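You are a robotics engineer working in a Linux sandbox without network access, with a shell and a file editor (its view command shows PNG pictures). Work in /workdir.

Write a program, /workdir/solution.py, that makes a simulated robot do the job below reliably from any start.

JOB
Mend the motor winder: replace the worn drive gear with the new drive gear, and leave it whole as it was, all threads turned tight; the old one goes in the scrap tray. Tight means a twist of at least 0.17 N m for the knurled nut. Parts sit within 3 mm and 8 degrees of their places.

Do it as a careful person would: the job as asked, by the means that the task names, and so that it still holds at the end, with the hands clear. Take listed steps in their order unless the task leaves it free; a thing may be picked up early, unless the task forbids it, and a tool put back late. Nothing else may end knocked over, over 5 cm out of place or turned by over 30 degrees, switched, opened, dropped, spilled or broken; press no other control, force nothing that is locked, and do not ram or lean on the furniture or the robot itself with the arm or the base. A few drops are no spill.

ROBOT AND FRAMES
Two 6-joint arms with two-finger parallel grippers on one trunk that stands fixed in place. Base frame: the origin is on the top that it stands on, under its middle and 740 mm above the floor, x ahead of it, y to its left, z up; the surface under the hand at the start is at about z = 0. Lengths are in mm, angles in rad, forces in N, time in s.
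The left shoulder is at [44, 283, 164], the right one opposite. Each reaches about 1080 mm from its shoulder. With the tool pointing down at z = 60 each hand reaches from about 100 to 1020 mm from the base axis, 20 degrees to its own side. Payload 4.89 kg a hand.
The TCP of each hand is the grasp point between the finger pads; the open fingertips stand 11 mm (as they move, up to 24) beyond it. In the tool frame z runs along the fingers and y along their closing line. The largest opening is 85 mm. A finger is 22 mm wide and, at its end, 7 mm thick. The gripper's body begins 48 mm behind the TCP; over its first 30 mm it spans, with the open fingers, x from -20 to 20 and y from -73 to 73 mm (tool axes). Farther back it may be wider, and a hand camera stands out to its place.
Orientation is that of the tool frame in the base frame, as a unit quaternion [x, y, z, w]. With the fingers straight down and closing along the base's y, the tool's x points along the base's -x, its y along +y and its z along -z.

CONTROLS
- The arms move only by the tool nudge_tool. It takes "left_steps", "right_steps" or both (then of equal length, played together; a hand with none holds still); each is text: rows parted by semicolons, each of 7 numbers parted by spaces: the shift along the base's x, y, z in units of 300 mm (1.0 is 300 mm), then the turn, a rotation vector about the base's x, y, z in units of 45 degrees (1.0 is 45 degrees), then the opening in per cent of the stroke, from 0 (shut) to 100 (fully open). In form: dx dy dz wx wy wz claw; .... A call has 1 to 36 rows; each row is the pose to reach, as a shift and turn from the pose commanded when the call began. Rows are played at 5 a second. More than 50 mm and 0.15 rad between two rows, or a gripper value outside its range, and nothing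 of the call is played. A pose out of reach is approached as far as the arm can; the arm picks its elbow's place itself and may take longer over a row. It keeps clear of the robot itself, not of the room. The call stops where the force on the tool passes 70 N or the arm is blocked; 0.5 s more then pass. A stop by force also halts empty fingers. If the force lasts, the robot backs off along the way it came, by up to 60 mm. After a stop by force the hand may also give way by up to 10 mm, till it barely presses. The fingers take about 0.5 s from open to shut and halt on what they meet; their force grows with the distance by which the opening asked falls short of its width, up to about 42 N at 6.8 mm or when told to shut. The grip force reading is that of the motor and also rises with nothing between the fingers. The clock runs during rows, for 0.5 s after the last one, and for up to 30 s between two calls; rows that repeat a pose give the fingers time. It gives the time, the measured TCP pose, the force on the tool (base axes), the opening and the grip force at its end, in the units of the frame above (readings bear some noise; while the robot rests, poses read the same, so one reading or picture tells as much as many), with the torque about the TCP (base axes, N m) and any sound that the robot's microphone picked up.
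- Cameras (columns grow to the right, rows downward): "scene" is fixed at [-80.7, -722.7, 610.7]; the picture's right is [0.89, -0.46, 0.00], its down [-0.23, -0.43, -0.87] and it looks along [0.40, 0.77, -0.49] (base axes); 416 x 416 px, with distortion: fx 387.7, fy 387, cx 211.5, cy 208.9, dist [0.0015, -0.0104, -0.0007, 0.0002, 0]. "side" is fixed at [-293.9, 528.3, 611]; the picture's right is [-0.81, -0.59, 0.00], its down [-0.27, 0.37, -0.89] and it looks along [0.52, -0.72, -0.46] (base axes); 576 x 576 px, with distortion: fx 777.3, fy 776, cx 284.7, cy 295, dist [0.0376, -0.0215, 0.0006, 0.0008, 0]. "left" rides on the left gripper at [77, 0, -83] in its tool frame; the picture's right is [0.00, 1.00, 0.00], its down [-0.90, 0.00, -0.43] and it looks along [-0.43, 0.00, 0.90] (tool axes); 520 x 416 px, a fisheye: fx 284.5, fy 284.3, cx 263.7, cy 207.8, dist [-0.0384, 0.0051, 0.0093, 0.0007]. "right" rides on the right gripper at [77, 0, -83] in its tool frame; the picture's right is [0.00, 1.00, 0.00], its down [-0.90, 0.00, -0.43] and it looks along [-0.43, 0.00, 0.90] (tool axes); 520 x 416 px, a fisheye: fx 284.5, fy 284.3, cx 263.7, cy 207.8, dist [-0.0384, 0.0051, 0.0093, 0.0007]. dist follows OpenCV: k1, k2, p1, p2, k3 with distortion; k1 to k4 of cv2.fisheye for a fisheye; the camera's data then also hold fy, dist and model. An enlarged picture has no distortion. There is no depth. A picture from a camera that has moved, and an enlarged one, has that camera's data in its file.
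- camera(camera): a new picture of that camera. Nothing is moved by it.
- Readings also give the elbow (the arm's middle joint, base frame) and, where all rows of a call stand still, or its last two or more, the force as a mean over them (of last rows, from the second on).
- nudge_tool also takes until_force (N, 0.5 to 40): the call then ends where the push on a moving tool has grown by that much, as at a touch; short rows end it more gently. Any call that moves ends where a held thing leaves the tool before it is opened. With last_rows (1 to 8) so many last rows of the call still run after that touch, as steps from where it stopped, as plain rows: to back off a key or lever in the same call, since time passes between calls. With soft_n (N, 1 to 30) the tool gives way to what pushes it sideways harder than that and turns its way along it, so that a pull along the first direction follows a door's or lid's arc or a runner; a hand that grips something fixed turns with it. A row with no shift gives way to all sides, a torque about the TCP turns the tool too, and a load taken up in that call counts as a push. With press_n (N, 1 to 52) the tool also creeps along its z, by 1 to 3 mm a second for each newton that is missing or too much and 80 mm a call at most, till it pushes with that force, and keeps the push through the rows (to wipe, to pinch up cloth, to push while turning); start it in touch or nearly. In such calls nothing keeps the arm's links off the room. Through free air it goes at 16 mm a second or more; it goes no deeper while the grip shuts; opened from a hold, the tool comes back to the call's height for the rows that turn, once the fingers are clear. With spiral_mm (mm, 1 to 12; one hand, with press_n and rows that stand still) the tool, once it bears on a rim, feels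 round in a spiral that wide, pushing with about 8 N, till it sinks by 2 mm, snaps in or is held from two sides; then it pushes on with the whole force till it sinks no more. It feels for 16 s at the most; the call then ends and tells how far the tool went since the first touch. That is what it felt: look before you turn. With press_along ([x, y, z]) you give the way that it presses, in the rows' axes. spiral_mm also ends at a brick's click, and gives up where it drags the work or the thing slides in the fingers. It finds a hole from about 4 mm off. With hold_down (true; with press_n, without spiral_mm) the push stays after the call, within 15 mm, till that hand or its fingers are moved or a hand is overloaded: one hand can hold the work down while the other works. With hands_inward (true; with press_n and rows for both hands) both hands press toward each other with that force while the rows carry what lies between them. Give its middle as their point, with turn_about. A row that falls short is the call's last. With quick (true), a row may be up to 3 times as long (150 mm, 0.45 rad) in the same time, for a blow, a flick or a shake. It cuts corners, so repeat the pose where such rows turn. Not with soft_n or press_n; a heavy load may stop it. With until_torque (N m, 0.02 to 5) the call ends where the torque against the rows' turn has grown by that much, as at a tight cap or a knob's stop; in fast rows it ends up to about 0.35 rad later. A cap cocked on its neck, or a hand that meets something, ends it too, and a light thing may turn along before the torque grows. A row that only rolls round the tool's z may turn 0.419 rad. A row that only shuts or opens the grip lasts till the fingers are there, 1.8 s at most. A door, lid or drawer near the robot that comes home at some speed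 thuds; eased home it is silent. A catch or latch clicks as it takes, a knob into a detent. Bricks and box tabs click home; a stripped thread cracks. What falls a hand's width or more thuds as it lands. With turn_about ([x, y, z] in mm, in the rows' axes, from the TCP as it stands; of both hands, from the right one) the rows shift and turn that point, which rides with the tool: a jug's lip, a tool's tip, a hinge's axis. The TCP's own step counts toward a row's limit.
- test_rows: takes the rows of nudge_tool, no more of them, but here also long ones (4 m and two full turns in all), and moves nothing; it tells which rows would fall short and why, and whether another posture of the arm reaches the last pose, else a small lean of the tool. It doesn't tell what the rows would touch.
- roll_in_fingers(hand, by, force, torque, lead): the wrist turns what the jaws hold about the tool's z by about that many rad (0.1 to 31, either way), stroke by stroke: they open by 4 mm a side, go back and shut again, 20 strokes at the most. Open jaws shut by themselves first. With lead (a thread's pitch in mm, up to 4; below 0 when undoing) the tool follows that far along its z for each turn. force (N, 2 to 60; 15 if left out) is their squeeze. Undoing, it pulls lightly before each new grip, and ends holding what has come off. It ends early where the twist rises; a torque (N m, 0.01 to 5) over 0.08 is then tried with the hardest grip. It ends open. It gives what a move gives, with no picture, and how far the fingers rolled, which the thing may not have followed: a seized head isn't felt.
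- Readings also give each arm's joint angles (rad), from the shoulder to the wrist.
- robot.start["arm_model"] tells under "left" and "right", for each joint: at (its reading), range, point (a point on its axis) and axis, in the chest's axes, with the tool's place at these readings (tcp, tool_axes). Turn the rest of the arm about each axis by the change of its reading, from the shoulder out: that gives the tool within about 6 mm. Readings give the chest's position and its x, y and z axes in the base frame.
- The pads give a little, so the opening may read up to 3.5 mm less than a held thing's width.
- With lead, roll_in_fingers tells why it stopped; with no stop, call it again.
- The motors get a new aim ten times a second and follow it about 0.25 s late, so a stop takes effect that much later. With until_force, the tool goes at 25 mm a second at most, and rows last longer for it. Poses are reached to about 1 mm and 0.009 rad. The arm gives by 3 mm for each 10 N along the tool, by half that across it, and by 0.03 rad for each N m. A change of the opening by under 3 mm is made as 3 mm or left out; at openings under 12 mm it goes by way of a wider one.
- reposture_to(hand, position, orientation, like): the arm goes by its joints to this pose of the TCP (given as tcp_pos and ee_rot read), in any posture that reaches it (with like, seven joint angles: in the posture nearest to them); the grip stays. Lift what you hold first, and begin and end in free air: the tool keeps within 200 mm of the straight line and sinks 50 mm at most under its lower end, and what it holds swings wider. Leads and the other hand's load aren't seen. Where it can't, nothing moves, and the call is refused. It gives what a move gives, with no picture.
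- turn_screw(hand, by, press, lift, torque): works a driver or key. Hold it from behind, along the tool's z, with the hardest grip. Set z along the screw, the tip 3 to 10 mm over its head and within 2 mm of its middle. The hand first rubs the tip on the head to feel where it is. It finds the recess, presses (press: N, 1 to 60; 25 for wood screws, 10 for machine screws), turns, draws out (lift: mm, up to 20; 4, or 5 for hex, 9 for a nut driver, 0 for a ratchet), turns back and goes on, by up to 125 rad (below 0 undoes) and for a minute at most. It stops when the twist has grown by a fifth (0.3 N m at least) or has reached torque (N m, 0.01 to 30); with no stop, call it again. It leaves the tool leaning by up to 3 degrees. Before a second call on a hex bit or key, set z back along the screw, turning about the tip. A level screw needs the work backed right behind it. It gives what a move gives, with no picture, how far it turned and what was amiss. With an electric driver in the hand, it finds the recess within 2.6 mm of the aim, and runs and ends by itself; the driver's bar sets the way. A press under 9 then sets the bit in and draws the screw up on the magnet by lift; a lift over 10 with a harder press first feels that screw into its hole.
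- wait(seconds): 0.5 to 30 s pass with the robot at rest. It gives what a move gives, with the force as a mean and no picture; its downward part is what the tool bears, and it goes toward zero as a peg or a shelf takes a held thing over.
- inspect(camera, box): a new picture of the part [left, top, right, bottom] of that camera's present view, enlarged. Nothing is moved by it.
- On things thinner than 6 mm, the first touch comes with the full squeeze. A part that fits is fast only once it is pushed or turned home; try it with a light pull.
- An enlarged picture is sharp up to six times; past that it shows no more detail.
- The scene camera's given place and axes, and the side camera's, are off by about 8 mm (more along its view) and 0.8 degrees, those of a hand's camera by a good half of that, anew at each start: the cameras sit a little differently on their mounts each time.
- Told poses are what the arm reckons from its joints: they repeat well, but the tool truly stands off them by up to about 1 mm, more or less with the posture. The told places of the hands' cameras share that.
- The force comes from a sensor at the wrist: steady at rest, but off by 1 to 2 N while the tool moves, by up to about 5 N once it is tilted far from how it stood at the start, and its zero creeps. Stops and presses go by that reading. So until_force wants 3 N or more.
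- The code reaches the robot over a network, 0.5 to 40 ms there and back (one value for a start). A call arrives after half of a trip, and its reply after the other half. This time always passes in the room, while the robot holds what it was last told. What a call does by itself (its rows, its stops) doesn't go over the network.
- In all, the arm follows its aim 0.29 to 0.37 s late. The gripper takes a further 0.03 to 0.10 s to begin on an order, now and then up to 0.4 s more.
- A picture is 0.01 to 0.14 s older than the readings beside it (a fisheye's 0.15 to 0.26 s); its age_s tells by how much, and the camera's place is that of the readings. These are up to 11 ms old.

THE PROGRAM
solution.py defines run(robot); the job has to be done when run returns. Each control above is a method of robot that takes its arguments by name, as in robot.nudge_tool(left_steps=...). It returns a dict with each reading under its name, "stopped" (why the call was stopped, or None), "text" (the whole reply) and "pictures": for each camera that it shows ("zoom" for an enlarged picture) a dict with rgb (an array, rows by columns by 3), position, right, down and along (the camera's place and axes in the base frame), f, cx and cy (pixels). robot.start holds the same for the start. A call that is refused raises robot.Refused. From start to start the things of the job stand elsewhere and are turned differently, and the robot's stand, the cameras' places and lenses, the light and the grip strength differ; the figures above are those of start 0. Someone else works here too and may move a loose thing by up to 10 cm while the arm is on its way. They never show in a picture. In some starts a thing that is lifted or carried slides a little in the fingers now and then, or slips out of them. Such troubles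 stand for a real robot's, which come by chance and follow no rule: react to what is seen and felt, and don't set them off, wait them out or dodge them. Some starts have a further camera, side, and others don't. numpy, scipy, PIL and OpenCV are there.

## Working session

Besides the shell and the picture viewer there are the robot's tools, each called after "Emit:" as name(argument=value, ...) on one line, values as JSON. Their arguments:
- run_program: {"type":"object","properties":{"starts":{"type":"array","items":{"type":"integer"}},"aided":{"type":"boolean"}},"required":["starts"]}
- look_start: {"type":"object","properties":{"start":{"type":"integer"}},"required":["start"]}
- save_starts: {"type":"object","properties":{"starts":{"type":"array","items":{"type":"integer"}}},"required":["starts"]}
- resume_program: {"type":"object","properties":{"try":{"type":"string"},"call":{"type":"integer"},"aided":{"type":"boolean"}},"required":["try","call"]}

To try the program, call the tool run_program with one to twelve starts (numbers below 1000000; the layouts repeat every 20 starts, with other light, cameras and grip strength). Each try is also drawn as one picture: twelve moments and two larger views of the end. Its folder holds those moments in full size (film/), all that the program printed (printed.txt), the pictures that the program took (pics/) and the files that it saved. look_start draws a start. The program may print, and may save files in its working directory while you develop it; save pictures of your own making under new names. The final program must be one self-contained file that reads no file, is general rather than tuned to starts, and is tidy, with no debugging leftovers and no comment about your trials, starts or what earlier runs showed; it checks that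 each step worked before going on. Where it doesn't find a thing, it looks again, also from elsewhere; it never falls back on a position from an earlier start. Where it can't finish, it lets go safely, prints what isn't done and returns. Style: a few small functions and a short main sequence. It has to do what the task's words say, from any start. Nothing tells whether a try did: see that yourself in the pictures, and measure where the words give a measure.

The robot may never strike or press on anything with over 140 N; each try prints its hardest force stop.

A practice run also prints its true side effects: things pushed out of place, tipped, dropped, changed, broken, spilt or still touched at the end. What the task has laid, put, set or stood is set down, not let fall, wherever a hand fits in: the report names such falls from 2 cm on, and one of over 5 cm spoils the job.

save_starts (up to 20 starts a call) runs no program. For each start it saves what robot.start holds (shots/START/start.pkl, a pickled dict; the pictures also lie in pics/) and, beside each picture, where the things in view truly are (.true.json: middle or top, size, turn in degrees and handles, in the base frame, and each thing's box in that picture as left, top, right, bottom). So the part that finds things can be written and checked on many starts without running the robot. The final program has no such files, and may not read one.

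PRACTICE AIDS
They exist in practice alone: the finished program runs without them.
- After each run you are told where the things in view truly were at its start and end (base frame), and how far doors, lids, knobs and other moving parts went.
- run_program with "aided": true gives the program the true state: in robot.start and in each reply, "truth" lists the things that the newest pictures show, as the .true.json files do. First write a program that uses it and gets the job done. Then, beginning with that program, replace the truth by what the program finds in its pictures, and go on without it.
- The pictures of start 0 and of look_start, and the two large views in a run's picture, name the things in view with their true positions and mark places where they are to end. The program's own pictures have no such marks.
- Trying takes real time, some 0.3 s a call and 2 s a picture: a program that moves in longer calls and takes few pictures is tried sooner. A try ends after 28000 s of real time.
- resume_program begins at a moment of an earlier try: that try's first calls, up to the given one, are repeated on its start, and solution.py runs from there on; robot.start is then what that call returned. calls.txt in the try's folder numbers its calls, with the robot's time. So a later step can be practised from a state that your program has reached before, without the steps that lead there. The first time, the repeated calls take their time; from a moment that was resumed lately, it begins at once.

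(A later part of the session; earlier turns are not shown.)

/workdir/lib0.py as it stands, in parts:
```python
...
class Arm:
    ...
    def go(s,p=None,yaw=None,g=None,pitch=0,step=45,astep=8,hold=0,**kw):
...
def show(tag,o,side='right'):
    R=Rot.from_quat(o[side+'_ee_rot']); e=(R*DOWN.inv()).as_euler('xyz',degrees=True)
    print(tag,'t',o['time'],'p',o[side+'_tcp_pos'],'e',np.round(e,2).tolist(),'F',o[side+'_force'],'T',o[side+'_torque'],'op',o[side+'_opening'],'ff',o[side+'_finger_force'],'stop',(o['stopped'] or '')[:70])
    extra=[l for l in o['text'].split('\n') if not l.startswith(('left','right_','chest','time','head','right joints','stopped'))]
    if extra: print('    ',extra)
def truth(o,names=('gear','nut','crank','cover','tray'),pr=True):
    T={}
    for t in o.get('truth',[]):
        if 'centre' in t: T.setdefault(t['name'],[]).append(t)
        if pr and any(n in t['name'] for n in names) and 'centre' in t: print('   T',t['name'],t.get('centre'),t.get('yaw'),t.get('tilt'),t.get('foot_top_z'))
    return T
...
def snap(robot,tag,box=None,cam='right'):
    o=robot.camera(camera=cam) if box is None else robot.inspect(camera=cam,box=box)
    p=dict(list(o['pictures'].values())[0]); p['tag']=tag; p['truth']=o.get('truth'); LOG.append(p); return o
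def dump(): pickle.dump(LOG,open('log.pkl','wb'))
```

Emit:
run_program(starts=[1,5,7,11,12,13,17,18], aided=true)

```text
start 1: the program ran to its end; ended at 8 s after 18 calls; force stops 0; side effects: none; picture: runs/006_start1/film.png
truly, at the start (base frame, mm): double gear middle [202.0, -30.0, 56.0], turned -90.0 degrees; new drive gear middle [231.0, -249.0, 22.0], turned 123.0 degrees; winder cover middle [202.0, -40.0, 76.0], turned -90.0 degrees; winder crank middle [197.0, -62.0, 104.0], turned 180.0 degrees; knurled nut middle [202.0, 32.0, 77.0], turned -90.0 degrees; knurled nut middle [202.0, -112.0, 77.0], turned -90.0 degrees; worn drive gear middle [202.0, -62.0, 77.0], turned -90.0 degrees; scrap tray top [125.0, 157.0, 4.0], turned -69.0 degrees; winder leaflet middle [465.0, 26.0, 133.0], turned -94.0 degrees; clamp bar middle [407.0, -365.0, 16.0], turned 0.0 degrees
truly, at the end (base frame, mm): double gear middle [202.0, -30.0, 56.0], turned -90.0 degrees; new drive gear middle [231.0, -249.0, 22.0], turned 123.0 degrees; winder cover middle [202.0, -40.0, 76.0], turned -90.0 degrees; winder crank middle [197.0, -62.0, 104.0], turned 180.0 degrees; knurled nut middle [202.0, 32.0, 77.0], turned -90.0 degrees; knurled nut middle [202.0, -112.0, 77.0], turned -90.0 degrees; worn drive gear middle [202.0, -62.0, 77.0], turned -90.0 degrees; scrap tray top [125.0, 157.0, 4.0], turned -69.0 degrees; winding hook middle [202.0, 2.0, 38.0], turned to 0.0 degrees (shut 0.0, open 360.0); scrap tray middle [125.0, 157.0, 15.0], turned -69.0 degrees; winder leaflet middle [465.0, 26.0, 133.0], turned -94.0 degrees; wing rib middle [242.0, -328.0, 18.0], turned -90.0 degrees; root rib middle [242.0, -355.0, 18.0], turned -90.0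 degrees; wing rib middle [242.0, -382.0, 18.0], turned -90.0 degrees; clamp bar middle [357.0, -365.0, 16.0], turned 0.0 degrees; root rib middle [242.0, -409.0, 18.0], turned -90.0 degrees
truly, parts that move: winding hook turns from 0 (shut) to 360 (open) degrees: 0 at the start, 0 to 0 on the way, 0 at the end
both t 2.6 p [290.2, 10.3, 399.9] e [-0.11, -0.23, 0.0] F [0.1, -1.0, 0.2] T [0.17, 0.02, 0.0] op 85.2 ff 0.0 stop 
both t 2.6 p [449.7, 419.9, 419.9] e [-0.11, -0.0, -0.11] F [0.5, -0.5, -0.1] T [0.05, 0.06, -0.01] op 85.2 ff 0.1 stop 
dict_keys(['stopped', 'text', 'taken', 'truth', 'pictures'])
new drive gear [ 231. -249.   36.] -90 every row is in reach
new drive gear [ 231. -249.   36.] 0 every row is in reach
new drive gear [ 231. -249.   36.] 90 every row is in reach
new drive gear [ 231. -249.   36.] 180 every row is in reach
scrap tray [125. 157.  42.] -90 right hand would fall short: row 4, 5 (row 4: the arm would meet the other arm; short by 35.0 mm and 0.175 rad; no clear posture reaches the last pose from here; it does with the tool turned by [0.367, 0.367, 0.0] rad about the base axes)
scrap tray [125. 157.  42.] 0 right hand would fall short: row 4, 5 (row 4: the arm would meet the other arm; short by 45.0 mm and 0.0 rad; no clear posture reaches the last pose from here; it does with the tool turned by [0.192, 0.192, 0.0] rad about the base axes)
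scrap tray [125. 157.  42.] 90 right hand would fall short: row 4, 5 (row 4: the arm would meet the other arm; short by 7.0 mm and 0.035 rad; no clear posture reaches the last pose from here; it does with the tool turned by [0.0, 0.262, 0.0] rad about the base axes)
scrap tray [125. 157.  42.] 180 right hand would fall short: row 4, 5 (row 4: the arm would meet the other arm; short by 29.0 mm and 0.279 rad; no clear posture reaches the last pose from here; it does with the tool turned by [0.262, 0.0, 0.0] rad about the base axes)
turn t 6.4 p [202.1, -40.3, 174.9] e [0.16, 0.0, 89.84] F [0.3, -0.3, -0.2] T [0.04, 0.04, 0.01] op 85.2 ff 0.1 stop 
turn t 8.0 p [202.2, -40.0, 174.9] e [0.11, -0.0, -179.77] F [0.5, -0.6, -0.6] T [0.09, 0.1, 0.01] op 85.2 ff 0.1 stop

start 5: the program ran to its end; ended at 9 s after 18 calls; force stops 0; side effects: none; picture: runs/006_start5/film.png
truly, at the start (base frame, mm): double gear middle [202.0, -30.0, 56.0], turned -90.0 degrees; new drive gear middle [361.0, -200.0, 22.0], turned 74.0 degrees; winder cover middle [202.0, -40.0, 76.0], turned -90.0 degrees; winder crank middle [197.0, -62.0, 104.0], turned 180.0 degrees; knurled nut middle [202.0, 32.0, 77.0], turned -90.0 degrees; knurled nut middle [202.0, -112.0, 77.0], turned -90.0 degrees; worn drive gear middle [202.0, -62.0, 77.0], turned -90.0 degrees; scrap tray top [130.0, 104.0, 4.0], turned -117.0 degrees; winder leaflet middle [493.0, 65.0, 133.0], turned -94.0 degrees; clamp bar middle [407.0, -365.0, 16.0], turned 0.0 degrees; clamp bar middle [357.0, -365.0, 16.0], turned 0.0 degrees; wing rib middle [242.0, -328.0, 18.0], turned -90.0 degrees; root rib middle [242.0, -355.0, 18.0], turned -90.0 degrees; wing rib middle [242.0, -382.0, 18.0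], turned -90.0 degrees
truly, at the end (base frame, mm): double gear middle [202.0, -30.0, 56.0], turned -90.0 degrees; new drive gear middle [361.0, -200.0, 22.0], turned 74.0 degrees; winder cover middle [202.0, -40.0, 76.0], turned -90.0 degrees; winder crank middle [197.0, -62.0, 104.0], turned 180.0 degrees; knurled nut middle [202.0, 32.0, 77.0], turned -90.0 degrees; knurled nut middle [202.0, -112.0, 77.0], turned -90.0 degrees; worn drive gear middle [202.0, -62.0, 77.0], turned -90.0 degrees; scrap tray top [130.0, 104.0, 4.0], turned -117.0 degrees; winding hook middle [202.0, 2.0, 38.0], turned to 0.0 degrees (shut 0.0, open 360.0); scrap tray middle [130.0, 104.0, 15.0], turned -117.0 degrees; winder leaflet middle [493.0, 65.0, 133.0], turned -94.0 degrees; wing rib middle [242.0, -328.0, 18.0], turned -90.0 degrees; root rib middle [242.0, -355.0, 18.0], turned -90.0 degrees; wing rib middle [242.0, -382.0, 18.0], turned -90.0 degrees; clamp bar middle [357.0, -365.0, 16.0], turned 0.0 degrees; root rib middle [242.0, -409.0, 18.0], turned -90.0 degrees
truly, parts that move: winding hook turns from 0 (shut) to 360 (open) degrees: 0 at the start, 0 to 0 on the way, 0 at the end
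both t 2.8 p [289.7, 10.3, 400.3] e [0.11, -0.11, 0.11] F [0.8, 0.1, -0.2] T [0.0, 0.11, 0.01] op 85.3 ff 0.0 stop 
both t 2.8 p [449.8, 420.1, 420.3] e [0.0, 0.0, 0.0] F [-0.8, -0.5, 0.7] T [0.07, -0.13, 0.0] op 85.3 ff 0.1 stop 
dict_keys(['stopped', 'text', 'taken', 'truth', 'pictures'])
new drive gear [ 361. -200.   36.] -90 every row is in reach
new drive gear [ 361. -200.   36.] 0 every row is in reach
new drive gear [ 361. -200.   36.] 90 every row is in reach
new drive gear [ 361. -200.   36.] 180 every row is in reach
scrap tray [130. 104.  42.] -90 every row is in reach
scrap tray [130. 104.  42.] 0 every row is in reach
scrap tray [130. 104.  42.] 90 every row is in reach
scrap tray [130. 104.  42.] 180 every row is in reach
turn t 6.8 p [202.0, -40.0, 175.1] e [0.24, -0.08, 90.0] F [-0.3, 0.4, -0.2] T [-0.05, -0.05, -0.01] op 85.3 ff 0.0 stop 
turn t 8.6 p [202.1, -39.8, 175.0] e [0.23, -0.23, -179.77] F [0.3, 0.3, -0.2] T [-0.05, 0.04, 0.02] op 85.3 ff 0.0 stop

start 7: the program ran to its end; ended at 8 s after 18 calls; force stops 0; side effects: none; picture: runs/006_start7/film.png
truly, at the start (base frame, mm): double gear middle [202.0, -30.0, 56.0], turned -90.0 degrees; new drive gear middle [266.0, -208.0, 22.0], turned -35.0 degrees; winder cover middle [202.0, -40.0, 76.0], turned -90.0 degrees; winder crank middle [197.0, -62.0, 104.0], turned 180.0 degrees; knurled nut middle [202.0, 32.0, 77.0], turned -90.0 degrees; knurled nut middle [202.0, -112.0, 77.0], turned -90.0 degrees; worn drive gear middle [202.0, -62.0, 77.0], turned -90.0 degrees; scrap tray top [251.0, 133.0, 4.0], turned -106.0 degrees; clamp bar middle [407.0, -365.0, 16.0], turned 0.0 degrees; winder leaflet middle [427.0, 55.0, 133.0], turned -90.0 degrees; clamp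 bar middle [357.0, -365.0, 16.0], turned 0.0 degrees; wing rib middle [242.0, -328.0, 18.0], turned -90.0 degrees; root rib middle [242.0, -355.0, 18.0], turned -90.0 degrees
truly, at the end (base frame, mm): double gear middle [202.0, -30.0, 56.0], turned -90.0 degrees; new drive gear middle [266.0, -208.0, 22.0], turned -35.0 degrees; winder cover middle [202.0, -40.0, 76.0], turned -90.0 degrees; winder crank middle [197.0, -62.0, 104.0], turned 180.0 degrees; knurled nut middle [202.0, 32.0, 77.0], turned -90.0 degrees; knurled nut middle [202.0, -112.0, 77.0], turned -90.0 degrees; worn drive gear middle [202.0, -62.0, 77.0], turned -90.0 degrees; scrap tray top [251.0, 133.0, 4.0], turned -106.0 degrees; winding hook middle [202.0, 2.0, 38.0], turned to 0.0 degrees (shut 0.0, open 360.0); scrap tray middle [251.0, 133.0, 15.0], turned -106.0 degrees; winder leaflet middle [427.0, 55.0, 133.0], turned -90.0 degrees; wing rib middle [242.0, -328.0, 18.0], turned -90.0 degrees; root rib middle [242.0, -355.0, 18.0], turned -90.0 degrees; wing rib middle [242.0, -382.0, 18.0], turned -90.0 degrees; clamp bar middle [357.0, -365.0, 16.0], turned 0.0 degrees; root rib middle [242.0, -409.0, 18.0], turned -90.0 degrees
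truly, parts that move: winding hook turns from 0 (shut) to 360 (open) degrees: 0 at the start, 0 to 0 on the way, 0 at the end
both t 2.7 p [289.7, 10.4, 399.8] e [0.0, 0.0, -0.11] F [0.0, -1.2, 0.2] T [0.18, -0.01, -0.03] op 85.3 ff 0.0 stop 
both t 2.7 p [450.2, 419.5, 420.1] e [0.0, 0.0, 0.0] F [-0.5, -0.1, -0.3] T [0.02, -0.08, -0.01] op 85.3 ff 0.0 stop 
dict_keys(['stopped', 'text', 'taken', 'truth', 'pictures'])
new drive gear [ 266. -208.   36.] -90 every row is in reach
new drive gear [ 266. -208.   36.] 0 every row is in reach
new drive gear [ 266. -208.   36.] 90 every row is in reach
new drive gear [ 266. -208.   36.] 180 every row is in reach
scrap tray [251. 133.  42.] -90 every row is in reach
scrap tray [251. 133.  42.] 0 every row is in reach
scrap tray [251. 133.  42.] 90 every row is in reach
scrap tray [251. 133.  42.] 180 every row is in reach
turn t 6.6 p [201.8, -40.3, 174.7] e [0.16, 0.0, 90.0] F [0.0, -0.5, 0.1] T [0.07, 0.0, 0.0] op 85.3 ff 0.0 stop 
turn t 8.3 p [201.8, -40.2, 174.6] e [0.23, -0.11, 179.66] F [-0.4, 0.0, -0.1] T [0.02, -0.05, -0.01] op 85.3 ff 0.1 stop

start 11: the program ran to its end; ended at 9 s after 18 calls; force stops 0; side effects: none; picture: runs/006_start11/film.png
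truly, at the start (base frame, mm): double gear middle [202.0, -30.0, 56.0], turned -90.0 degrees; new drive gear middle [110.0, -11.0, 22.0], turned 138.0 degrees; winder cover middle [202.0, -40.0, 76.0], turned -90.0 degrees; winder crank middle [197.0, -62.0, 104.0], turned 180.0 degrees; knurled nut middle [202.0, 32.0, 77.0], turned -90.0 degrees; knurled nut middle [202.0, -112.0, 77.0], turned -90.0 degrees; worn drive gear middle [202.0, -62.0, 77.0], turned -90.0 degrees; scrap tray top [124.0, 154.0, 4.0], turned -81.0 degrees; winder leaflet middle [497.0, 81.0, 133.0], turned -89.0 degrees; clamp bar middle [407.0, -365.0, 16.0], turned 0.0 degrees; clamp bar middle [357.0, -365.0, 16.0], turned 0.0 degrees
truly, at the end (base frame, mm): double gear middle [202.0, -30.0, 56.0], turned -90.0 degrees; new drive gear middle [110.0, -11.0, 22.0], turned 138.0 degrees; winder cover middle [202.0, -40.0, 76.0], turned -90.0 degrees; winder crank middle [197.0, -62.0, 104.0], turned 180.0 degrees; knurled nut middle [202.0, 32.0, 77.0], turned -90.0 degrees; knurled nut middle [202.0, -112.0, 77.0], turned -90.0 degrees; worn drive gear middle [202.0, -62.0, 77.0], turned -90.0 degrees; scrap tray top [124.0, 154.0, 4.0], turned -81.0 degrees; scrap tray middle [124.0, 154.0, 15.0], turned -81.0 degrees; winder leaflet middle [497.0, 81.0, 133.0], turned -89.0 degrees; wing rib middle [242.0, -328.0, 18.0], turned -90.0 degrees; root rib middle [242.0, -355.0, 18.0], turned -90.0 degrees; wing rib middle [242.0, -382.0, 18.0], turned -90.0 degrees; clamp bar middle [357.0, -365.0, 16.0], turned 0.0 degrees; root rib middle [242.0, -409.0, 18.0], turned -90.0 degrees; clamp bar middle [407.0, -365.0, 16.0], turned 0.0 degrees
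both t 2.7 p [289.3, 10.0, 400.4] e [0.0, 0.0, 0.0] F [0.3, -0.1, 0.0] T [0.03, 0.03, 0.02] op 85.1 ff 0.0 stop 
both t 2.7 p [449.6, 419.6, 420.0] e [-0.11, 0.0, 0.0] F [-0.3, -0.7, 0.3] T [0.1, -0.05, -0.01] op 85.1 ff 0.0 stop 
dict_keys(['stopped', 'text', 'taken', 'truth', 'pictures'])
new drive gear [110. -11.  36.] -90 every row is in reach
new drive gear [110. -11.  36.] 0 every row is in reach
new drive gear [110. -11.  36.] 90 right hand would fall short: row 5 (row 5: the arm would meet the robot's body; short by 12.0 mm and 0.0 rad; no clear posture reaches the last pose from here; it does with the tool turned by [-0.192, 0.192, 0.0] rad about the base axes)
new drive gear [110. -11.  36.] 180 every row is in reach
scrap tray [124. 154.  42.] -90 right hand would fall short: row 4, 5 (row 4: the arm would meet the other arm; short by 34.0 mm and 0.175 rad; no clear posture reaches the last pose from here; it does with the tool turned by [0.367, 0.367, 0.0] rad about the base axes)
scrap tray [124. 154.  42.] 0 right hand would fall short: row 4, 5 (row 4: the arm would meet the other arm; short by 42.0 mm and 0.0 rad; no clear posture reaches the last pose from here; it does with the tool turned by [0.192, 0.192, 0.0] rad about the base axes)
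scrap tray [124. 154.  42.] 90 right hand would fall short: row 4, 5 (row 4: the arm would meet the other arm; short by 3.0 mm and 0.017 rad; another posture of the arm reaches the last pose)
scrap tray [124. 154.  42.] 180 right hand would fall short: row 4, 5 (row 4: the arm would meet the other arm; short by 27.0 mm and 0.279 rad; no clear posture reaches the last pose from here; it does with the tool turned by [0.262, 0.0, 0.0] rad about the base axes)
turn t 6.9 p [201.5, -40.0, 175.1] e [0.16, 0.0, 89.92] F [-0.2, -0.3, -0.2] T [0.07, -0.03, 0.01] op 85.1 ff 0.0 stop 
turn t 8.6 p [201.5, -39.8, 175.0] e [0.23, -0.12, -179.77] F [-0.4, 0.8, -0.1] T [-0.13, -0.05, 0.0] op 85.1 ff 0.0 stop

start 12: the program ran to its end; ended at 9 s after 18 calls; force stops 0; side effects: none; picture: runs/006_start12/film.png
truly, at the start (base frame, mm): double gear middle [202.0, -30.0, 56.0], turned -90.0 degrees; new drive gear middle [79.0, -72.0, 22.0], turned -157.0 degrees; winder cover middle [202.0, -40.0, 76.0], turned -90.0 degrees; winder crank middle [197.0, -62.0, 104.0], turned 180.0 degrees; knurled nut middle [202.0, 32.0, 77.0], turned -90.0 degrees; knurled nut middle [202.0, -112.0, 77.0], turned -90.0 degrees; worn drive gear middle [202.0, -62.0, 77.0], turned -90.0 degrees; scrap tray top [143.0, 125.0, 4.0], turned -68.0 degrees; winder leaflet middle [468.0, -45.0, 133.0], turned -95.0 degrees; clamp bar middle [407.0, -365.0, 16.0], turned 0.0 degrees; clamp bar middle [357.0, -365.0, 16.0], turned 0.0 degrees; wing rib middle [242.0, -328.0, 18.0], turned -90.0 degrees; root rib middle [242.0, -355.0, 18.0], turned -90.0 degrees; wing rib middle [242.0, -382.0, 18.0], turned -90.0 degrees; root rib middle [242.0, -409.0, 18.0], turned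 -90.0 degrees
truly, at the end (base frame, mm): double gear middle [202.0, -30.0, 56.0], turned -90.0 degrees; new drive gear middle [79.0, -72.0, 22.0], turned -157.0 degrees; winder cover middle [202.0, -40.0, 76.0], turned -90.0 degrees; winder crank middle [197.0, -62.0, 104.0], turned 180.0 degrees; knurled nut middle [202.0, 32.0, 77.0], turned -90.0 degrees; knurled nut middle [202.0, -112.0, 77.0], turned -90.0 degrees; worn drive gear middle [202.0, -62.0, 77.0], turned -90.0 degrees; scrap tray top [143.0, 125.0, 4.0], turned -68.0 degrees; winding hook middle [202.0, 2.0, 38.0], turned to 0.0 degrees (shut 0.0, open 360.0); scrap tray middle [143.0, 125.0, 15.0], turned -68.0 degrees; winder leaflet middle [468.0, -45.0, 133.0], turned -95.0 degrees; wing rib middle [242.0, -328.0, 18.0], turned -90.0 degrees; root rib middle [242.0, -355.0, 18.0], turned -90.0 degrees; wing rib middle [242.0, -382.0, 18.0], turned -90.0 degrees; clamp bar middle [357.0, -365.0, 16.0], turned 0.0 degrees; root rib middle [242.0, -409.0, 18.0], turned -90.0 degrees
truly, parts that move: winding hook turns from 0 (shut) to 360 (open) degrees: 0 at the start, 0 to 0 on the way, 0 at the end
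both t 2.7 p [289.4, 10.6, 399.5] e [0.0, -0.23, -0.11] F [0.3, -0.6, -0.1] T [0.08, 0.03, 0.0] op 85.1 ff 0.0 stop 
both t 2.7 p [449.9, 419.7, 420.1] e [0.0, -0.11, -0.11] F [0.0, -0.3, -0.5] T [0.05, 0.0, -0.01] op 85.1 ff 0.1 stop 
dict_keys(['stopped', 'text', 'taken', 'truth', 'pictures'])
new drive gear [ 79. -72.  36.] -90 every row is in reach
new drive gear [ 79. -72.  36.] 0 every row is in reach
new drive gear [ 79. -72.  36.] 90 every row is in reach
new drive gear [ 79. -72.  36.] 180 every row is in reach
scrap tray [143. 125.  42.] -90 right hand would fall short: row 5 (row 5: the arm would meet the other arm; short by 113.0 mm and 0.0 rad; no clear posture reaches the last pose from here; it does with the tool turned by [0.0, 0.262, 0.0] rad about the base axes)
scrap tray [143. 125.  42.] 0 every row is in reach
scrap tray [143. 125.  42.] 90 every row is in reach
scrap tray [143. 125.  42.] 180 every row is in reach
turn t 6.8 p [202.5, -39.5, 174.9] e [0.08, -0.08, 90.16] F [0.3, -0.3, 0.1] T [0.05, 0.02, -0.01] op 85.1 ff 0.1 stop 
turn t 8.5 p [202.6, -39.4, 174.8] e [-0.23, -0.11, -179.77] F [-0.1, -0.3, 0.1] T [0.02, -0.02, 0.01] op 85.1 ff 0.1 stop

start 13: the program ran to its end; ended at 8 s after 18 calls; force stops 0; side effects: none; picture: runs/006_start13/film.png
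truly, at the start (base frame, mm): double gear middle [252.0, 70.0, 56.0], turned -90.0 degrees; new drive gear middle [355.0, 223.0, 22.0], turned -169.0 degrees; winder cover middle [252.0, 60.0, 76.0], turned -90.0 degrees; winder crank middle [247.0, 38.0, 104.0], turned 180.0 degrees; knurled nut middle [252.0, 132.0, 77.0], turned -90.0 degrees; knurled nut middle [252.0, -12.0, 77.0], turned -90.0 degrees; worn drive gear middle [252.0, 38.0, 77.0], turned -90.0 degrees; scrap tray top [154.0, 146.0, 4.0], turned -102.0 degrees; winder leaflet middle [537.0, 68.0, 133.0], turned -89.0 degrees; clamp bar middle [457.0, -265.0, 16.0], turned 0.0 degrees; clamp bar middle [407.0, -265.0, 16.0], turned 0.0 degrees
truly, at the end (base frame, mm): double gear middle [252.0, 70.0, 56.0], turned -90.0 degrees; new drive gear middle [355.0, 223.0, 22.0], turned -169.0 degrees; winder cover middle [252.0, 60.0, 76.0], turned -90.0 degrees; winder crank middle [247.0, 38.0, 104.0], turned 180.0 degrees; knurled nut middle [252.0, 132.0, 77.0], turned -90.0 degrees; knurled nut middle [252.0, -12.0, 77.0], turned -90.0 degrees; worn drive gear middle [252.0, 38.0, 77.0], turned -90.0 degrees; scrap tray top [154.0, 146.0, 4.0], turned -102.0 degrees; scrap tray middle [154.0, 146.0, 15.0], turned -102.0 degrees; winder leaflet middle [537.0, 68.0, 133.0], turned -89.0 degrees; wing rib middle [292.0, -228.0, 18.0], turned -90.0 degrees; root rib middle [292.0, -255.0, 18.0], turned -90.0 degrees; wing rib middle [292.0, -282.0, 18.0], turned -90.0 degrees; clamp bar middle [407.0, -265.0, 16.0], turned 0.0 degrees; root rib middle [292.0, -309.0, 18.0], turned -90.0 degrees; clamp bar middle [457.0, -265.0, 16.0], turned 0.0 degrees
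both t 2.7 p [290.0, 10.4, 400.0] e [0.0, 0.0, 0.0] F [0.2, -0.6, 0.5] T [0.08, 0.01, -0.01] op 85.2 ff 0.0 stop 
both t 2.7 p [449.8, 420.4, 420.0] e [0.0, 0.0, 0.0] F [0.7, 0.0, -0.7] T [0.02, 0.09, 0.01] op 85.2 ff 0.0 stop 
dict_keys(['stopped', 'text', 'taken', 'truth', 'pictures'])
new drive gear [355. 223.  36.] -90 every row is in reach
new drive gear [355. 223.  36.] 0 every row is in reach
new drive gear [355. 223.  36.] 90 every row is in reach
new drive gear [355. 223.  36.] 180 every row is in reach
scrap tray [154. 146.  42.] -90 right hand would fall short: row 4, 5 (row 4: the arm would meet the other arm; short by 12.0 mm and 0.052 rad; no clear posture reaches the last pose from here; it does with the tool turned by [0.192, 0.192, 0.0] rad about the base axes)
scrap tray [154. 146.  42.] 0 right hand would fall short: row 4, 5 (row 4: the arm would meet the other arm; short by 8.0 mm and 0.0 rad; another posture of the arm reaches the last pose)
scrap tray [154. 146.  42.] 90 every row is in reach
scrap tray [154. 146.  42.] 180 right hand would fall short: row 4, 5 (row 4: the arm would meet the other arm; short by 6.0 mm and 0.052 rad; another posture of the arm reaches the last pose)
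turn t 6.6 p [251.7, 59.7, 175.2] e [0.08, -0.08, 90.0] F [0.3, -0.6, 0.3] T [0.09, 0.03, 0.0] op 85.2 ff 0.1 stop 
turn t 8.3 p [252.3, 60.0, 174.8] e [0.23, -0.11, 180.0] F [-0.5, -0.4, -0.1] T [0.06, -0.09, 0.01] op 85.2 ff 0.0 stop

start 17: the program ran to its end; ended at 8 s after 18 calls; force stops 0; side effects: none; picture: runs/006_start17/film.png
truly, at the start (base frame, mm): double gear middle [202.0, -30.0, 56.0], turned -90.0 degrees; new drive gear middle [118.0, -240.0, 22.0], turned 73.0 degrees; winder cover middle [202.0, -40.0, 76.0], turned -90.0 degrees; winder crank middle [197.0, -62.0, 104.0], turned 180.0 degrees; knurled nut middle [202.0, 32.0, 77.0], turned -90.0 degrees; knurled nut middle [202.0, -112.0, 77.0], turned -90.0 degrees; worn drive gear middle [202.0, -62.0, 77.0], turned -90.0 degrees; scrap tray top [167.0, 181.0, 4.0], turned -105.0 degrees; winder leaflet middle [537.0, -99.0, 133.0], turned -91.0 degrees; clamp bar middle [407.0, -365.0, 16.0], turned 0.0 degrees; clamp bar middle [357.0, -365.0, 16.0], turned 0.0 degrees
truly, at the end (base frame, mm): double gear middle [202.0, -30.0, 56.0], turned -90.0 degrees; new drive gear middle [118.0, -240.0, 22.0], turned 73.0 degrees; winder cover middle [202.0, -40.0, 76.0], turned -90.0 degrees; winder crank middle [197.0, -62.0, 104.0], turned 180.0 degrees; knurled nut middle [202.0, 32.0, 77.0], turned -90.0 degrees; knurled nut middle [202.0, -112.0, 77.0], turned -90.0 degrees; worn drive gear middle [202.0, -62.0, 77.0], turned -90.0 degrees; scrap tray top [167.0, 181.0, 4.0], turned -105.0 degrees; scrap tray middle [167.0, 181.0, 15.0], turned -105.0 degrees; wing rib middle [242.0, -328.0, 18.0], turned -90.0 degrees; winder leaflet middle [537.0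, -99.0, 133.0], turned -91.0 degrees; root rib middle [242.0, -355.0, 18.0], turned -90.0 degrees; wing rib middle [242.0, -382.0, 18.0], turned -90.0 degrees; clamp bar middle [357.0, -365.0, 16.0], turned 0.0 degrees; root rib middle [242.0, -409.0, 18.0], turned -90.0 degrees; clamp bar middle [407.0, -365.0, 16.0], turned 0.0 degrees
truly, parts that move: winding hook turns from 0 (shut) to 360 (open) degrees: 0 at the start, 0 to 0 on the way, 0 at the end
] op 85.3 ff 0.1 stop 
dict_keys(['stopped', 'text', 'taken', 'truth', 'pictures'])
new drive gear [ 118. -240.   36.] -90 right hand would fall short: row 4, 5 (row 4: the arm would meet the robot's body; short by 12.0 mm and 0.052 rad; no clear posture reaches the last pose from here; it does with the tool turned by [0.0, -0.262, 0.0] rad about the base axes)
new drive gear [ 118. -240.   36.] 0 right hand would fall short: row 5 (row 5: the arm would meet the robot's body; short by 107.0 mm and 0.0 rad; no clear posture reaches the last pose from here; it does with the tool turned by [-0.262, 0.0, 0.0] rad about the base axes)
new drive gear [ 118. -240.   36.] 90 right hand would fall short: row 4, 5 (row 4: the arm would meet the robot's body; short by 11.0 mm and 0.052 rad; no clear posture reaches the last pose from here; it does with the tool turned by [0.0, -0.262, 0.0] rad about the base axes)
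new drive gear [ 118. -240.   36.] 180 right hand would fall short: row 5 (row 5: the arm would meet the robot's body; short by 84.0 mm and 0.0 rad; no clear posture reaches the last pose from here; it does with the tool turned by [0.0, -0.262, 0.0] rad about the base axes)
scrap tray [167. 181.  42.] -90 right hand would fall short: row 4, 5 (row 4: the arm would meet the other arm; short by 24.0 mm and 0.122 rad; no clear posture reaches the last pose from here; it does with the tool turned by [0.0, 0.524, 0.0] rad about the base axes)
scrap tray [167. 181.  42.] 0 right hand would fall short: row 4, 5 (row 4: the arm would meet the other arm; short by 27.0 mm and 0.0 rad; no clear posture reaches the last pose from here; it does with the tool turned by [0.0, 0.262, 0.0] rad about the base axes)
scrap tray [167. 181.  42.] 90 right hand would fall short: row 4, 5 (row 4: the arm would meet the other arm; short by 3.0 mm and 0.017 rad; no clear posture reaches the last pose from here; it does with the tool turned by [0.0, 0.262, 0.0] rad about the base axes)
scrap tray [167. 181.  42.] 180 right hand would fall short: row 4, 5 (row 4: the arm would meet the other arm; short by 15.0 mm and 0.14 rad; no clear posture reaches the last pose from here; it does with the tool turned by [0.0, 0.262, 0.0] rad about the base axes)
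turn t 6.7 p [201.7, -40.1, 175.1] e [-0.0, -0.16, 90.32] F [0.4, -0.1, -0.2] T [0.02, 0.07, 0.0] op 85.3 ff 0.0 stop 
turn t 8.4 p [201.7, -39.9, 175.0] e [0.11, -0.0, -179.77] F [0.4, 0.3, -0.3] T [-0.03, 0.08, 0.0] op 85.3 ff 0.0 stop

start 18: the program crashed; ended at 3 s after 8 calls; force stops 0; side effects: none; picture: runs/006_start18/film.png
truly, at the start (base frame, mm): double gear middle [252.0, 120.0, 56.0], turned -90.0 degrees; new drive gear middle [115.0, 149.0, 22.0], turned -73.0 degrees; winder cover middle [252.0, 110.0, 76.0], turned -90.0 degrees; winder crank middle [247.0, 88.0, 104.0], turned 180.0 degrees; knurled nut middle [252.0, 182.0, 77.0], turned -90.0 degrees; knurled nut middle [252.0, 38.0, 77.0], turned -90.0 degrees; worn drive gear middle [252.0, 88.0, 77.0], turned -90.0 degrees; scrap tray top [224.0, 267.0, 4.0], turned -85.0 degrees; winder leaflet middle [499.0, 164.0, 133.0], turned -80.0 degrees
truly, at the end (base frame, mm): double gear middle [252.0, 120.0, 56.0], turned -90.0 degrees; new drive gear middle [115.0, 149.0, 22.0], turned -73.0 degrees; winder cover middle [252.0, 110.0, 76.0], turned -90.0 degrees; winder crank middle [247.0, 88.0, 104.0], turned 180.0 degrees; knurled nut middle [252.0, 182.0, 77.0], turned -90.0 degrees; knurled nut middle [252.0, 38.0, 77.0], turned -90.0 degrees; worn drive gear middle [252.0, 88.0, 77.0], turned -90.0 degrees; scrap tray top [224.0, 267.0, 4.0], turned -85.0 degrees; winder leaflet middle [499.0, 164.0, 133.0], turned -80.0 degrees; wing rib middle [292.0, -178.0, 18.0], turned -90.0 degrees; root rib middle [292.0, -205.0, 18.0], turned -90.0 degrees
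both t 2.6 p [290.1, 10.3, 400.0] e [0.0, 0.0, 0.0] F [0.2, 0.1, -0.1] T [-0.01, 0.04, 0.0] op 85.2 ff 0.0 stop 
both t 2.6 p [450.3, 419.4, 420.0] e [0.0, 0.0, 0.0] F [-0.1, 0.3, 0.1] T [-0.05, -0.02, -0.01] op 85.2 ff 0.1 stop 
dict_keys(['stopped', 'text', 'taken', 'truth', 'pictures'])
new drive gear [115. 149.  36.] -90 right hand would fall short: row 4, 5 (row 4: the arm would meet the other arm; short by 32.0 mm and 0.157 rad; no clear posture reaches the last pose from here; it does with the tool turned by [0.367, 0.367, 0.0] rad about the base axes)
new drive gear [115. 149.  36.] 0 right hand would fall short: row 4, 5 (row 4: the arm would meet the other arm; short by 41.0 mm and 0.0 rad; another posture of the arm reaches the last pose)
new drive gear [115. 149.  36.] 90 right hand would fall short: row 5 (row 5: the arm would meet the other arm; short by 121.0 mm and 0.0 rad; another posture of the arm reaches the last pose)
new drive gear [115. 149.  36.] 180 right hand would fall short: row 4, 5 (row 4: the arm would meet the other arm; short by 28.0 mm and 0.279 rad; another posture of the arm reaches the last pose)
Traceback (most recent call last):
  File "solution.py", line 60, in run
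    q=np.array(T[n][0]['centre']); q[2]=z
               ~^^^
KeyError: 'scrap tray'
```

```bash
cd /workdir; ls runs; ls runs/*start17
```

```text
002_start4
003_start4
004_start4
005_start4
006_start1
006_start11
006_start12
006_start13
006_start17
006_start18
006_start5
006_start7
calls.txt
film
film.png
log.pkl
pics
printed.txt
solution.py
```

```bash
cd /workdir; cat >> lib0.py <<'E'
import builtins
_f=open('log.txt','w')
def print(*a): builtins.print(*a,file=_f,flush=True)
def turn_rows(d,g,step=23): 
    n=int(np.ceil(abs(d)/step)); return [[0,0,0,0,0,d*(i+1)/n/45,g] for i in range(n)]
E
cat > ex1.py <<'E'
Z=[160,160,360,360]; W=[125,60,395,330]
def put(robot,a,x,y,z0,yaw=None,zt=160,g=50):
    a.go([a.p[0],a.p[1],zt]); a.go([x,y,zt],yaw); a.go([x,y,z0+8])
    show('down',a.go([x,y,z0-10],until_force=4))
    a.go(g=g,hold=2); a.go([x,y,z0+50],hold=1); snap(robot,'put',Z)
    y0=a.yaw; a.go(yaw=y0+(90 if y0<100 else -90),astep=23,hold=1); snap(robot,'put2',Z); a.go([x,y,zt])
def undo(robot,a,x,y,probe):
    a.go([x,y,160],-105,g=42); a.go([x,y,97],hold=1)
    show('grip',a.go(g=0,hold=2))
    if probe:
        for k in range(1,9): show('probe',a.go(yaw=-105+k*k*0.5,hold=1))
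    for i in range(9):
        a.go(yaw=195,astep=23); show('turned',a.o)
        if i>=5:
            z=a.p[2]; o=a.go(a.p+[0,0,3],hold=1); show('pull',o)
            if o['right_force'][2]>-3: break
            a.go([x,y,z])
        a.go([x,y,97+(i+1)*0.833],g=42,hold=1); a.go(yaw=-105,astep=23); show('grip',a.go(g=0,hold=2))
    truth(snap(robot,'nutoff',Z),('nut',))
def run(robot):
    a=Arm(robot,'right')
    a.go([400,60,400]); a.go([252,60,175],0,hold=1)
    for yaw in (0,90,180,-90):
        if yaw: a.go(yaw=yaw,astep=23,hold=1)
        snap(robot,'cal%d'%yaw,W)
    a.go([252,38,160],0,g=45); a.go([252,38,109]); a.go(g=0,hold=2); a.go([252,38,150],hold=1); snap(robot,'crankheld',Z)
    put(robot,a,370,140,24,0)
    undo(robot,a,252,-12,True); a.go([252,-12,150],hold=1); snap(robot,'nutheld',Z); put(robot,a,250,-110,26,90)
    undo(robot,a,252,132,False); put(robot,a,340,-90,26,0)
    a.go([252,60,150],0,hold=1); snap(robot,'nonuts',W)
    a.go([252,80,150],90,g=50,hold=1); snap(robot,'nonuts',W)
    a.go([252,80,97],hold=1); snap(robot,'covergrip',W); show('grip',a.go(g=0,hold=2))
    for z in (100,105,115,135): show('up',a.go([252,80,z],hold=1))
    truth(snap(robot,'coverheld',[110,60,410,360]))
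    put(robot,a,150,60,31,90)
    a.go([252,38,150],0,g=40,hold=1); snap(robot,'nocover',W); a.go([252,38,97]); show('grip',a.go(g=0,hold=2))
    for z in (100,105,115,135): show('up',a.go([252,38,z],hold=1))
    truth(snap(robot,'gearheld',Z))
    put(robot,a,290,279,46,0)
    a.go([252,50,150],g=100)
    for yaw in (180,90,0):
        a.go([252,50,140],yaw,hold=1,astep=20); snap(robot,'empty',W)
    a.go([225,50,125],0,pitch=-35,hold=1); snap(robot,'empty',W); snap(robot,'emptyz',[190,130,330,270])
    a.go([252,50,160],0); truth(snap(robot,'end'))
    dump()
E
cat lib0.py ex1.py > solution.py
```

```text
(no output)
```

Emit:
run_program(starts=[4], aided=true)

```text
start 4: the program crashed; ended at 269 s after 167 calls; force stops 4, the hardest at 108 N; side effects: none; picture: runs/007_start4/film.png
truly, at the start (base frame, mm): double gear middle [252.0, 70.0, 56.0], turned -90.0 degrees; new drive gear middle [362.0, 8.0, 22.0], turned 39.0 degrees; winder cover middle [252.0, 60.0, 76.0], turned -90.0 degrees; winder crank middle [247.0, 38.0, 104.0], turned 180.0 degrees; knurled nut middle [252.0, 132.0, 77.0], turned -90.0 degrees; knurled nut middle [252.0, -12.0, 77.0], turned -90.0 degrees; worn drive gear middle [252.0, 38.0, 77.0], turned -90.0 degrees; scrap tray top [290.0, 279.0, 4.0], turned -155.0 degrees; winder leaflet middle [581.0, 66.0, 133.0], turned -87.0 degrees; clamp bar middle [457.0, -265.0, 16.0], turned 0.0 degrees; scrap tray middle [290.0, 279.0, 15.0], turned -155.0 degrees; winding hook middle [252.0, 102.0, 38.0], turned to 0.0 degrees (shut 0.0, open 360.0); clamp bar middle [407.0, -265.0, 16.0], turned 0.0 degrees
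truly, at the end (base frame, mm): double gear middle [252.0, 70.0, 56.0], turned -90.0 degrees; new drive gear middle [362.0, 8.0, 22.0], turned 39.0 degrees; winder cover middle [252.0, 60.0, 76.0], turned -90.0 degrees; winder crank middle [365.0, 141.0, 16.0], turned -180.0 degrees; knurled nut middle [252.0, 132.0, 83.0], turned 175.0 degrees; knurled nut middle [250.0, -111.0, 7.0], turned 46.0 degrees; worn drive gear middle [252.0, 38.0, 77.0], turned -90.0 degrees; scrap tray top [290.0, 279.0, 4.0], turned -155.0 degrees; scrap tray middle [290.0, 279.0, 15.0], turned -155.0 degrees; wing rib middle [292.0, -228.0, 18.0], turned -90.0 degrees; winder leaflet middle [581.0, 66.0, 133.0], turned -87.0 degrees; root rib middle [292.0, -255.0, 18.0], turned -90.0 degrees; wing rib middle [292.0, -282.0, 18.0], turned -90.0 degrees; clamp bar middle [407.0, -265.0, 16.0], turned 0.0 degrees; root rib middle [292.0, -309.0, 18.0], turned -90.0 degrees; clamp bar middle [457.0, -265.0, 16.0], turned 0.0 degrees
truly, parts that move: winding hook turns from 0 (shut) to 360 (open) degrees: 0 at the start, 0 to 0 on the way, 0 at the end
Traceback (most recent call last):
  File "solution.py", line 98, in run
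    a.go([252,50,140],yaw,hold=1,astep=20); snap(robot,'empty',W)
    ~~~~^^^^^^^^^^^^^^^^^^^^^^^^^^^^^^^^^^
  File "solution.py", line 27, in go
    o=s.r.nudge_tool(**{s.side+'_steps':fmt(s.rows(p,yaw,pitch,g,step,astep,hold))},**kw)
Refused: row 1 steps farther than a row can; nothing moved
```

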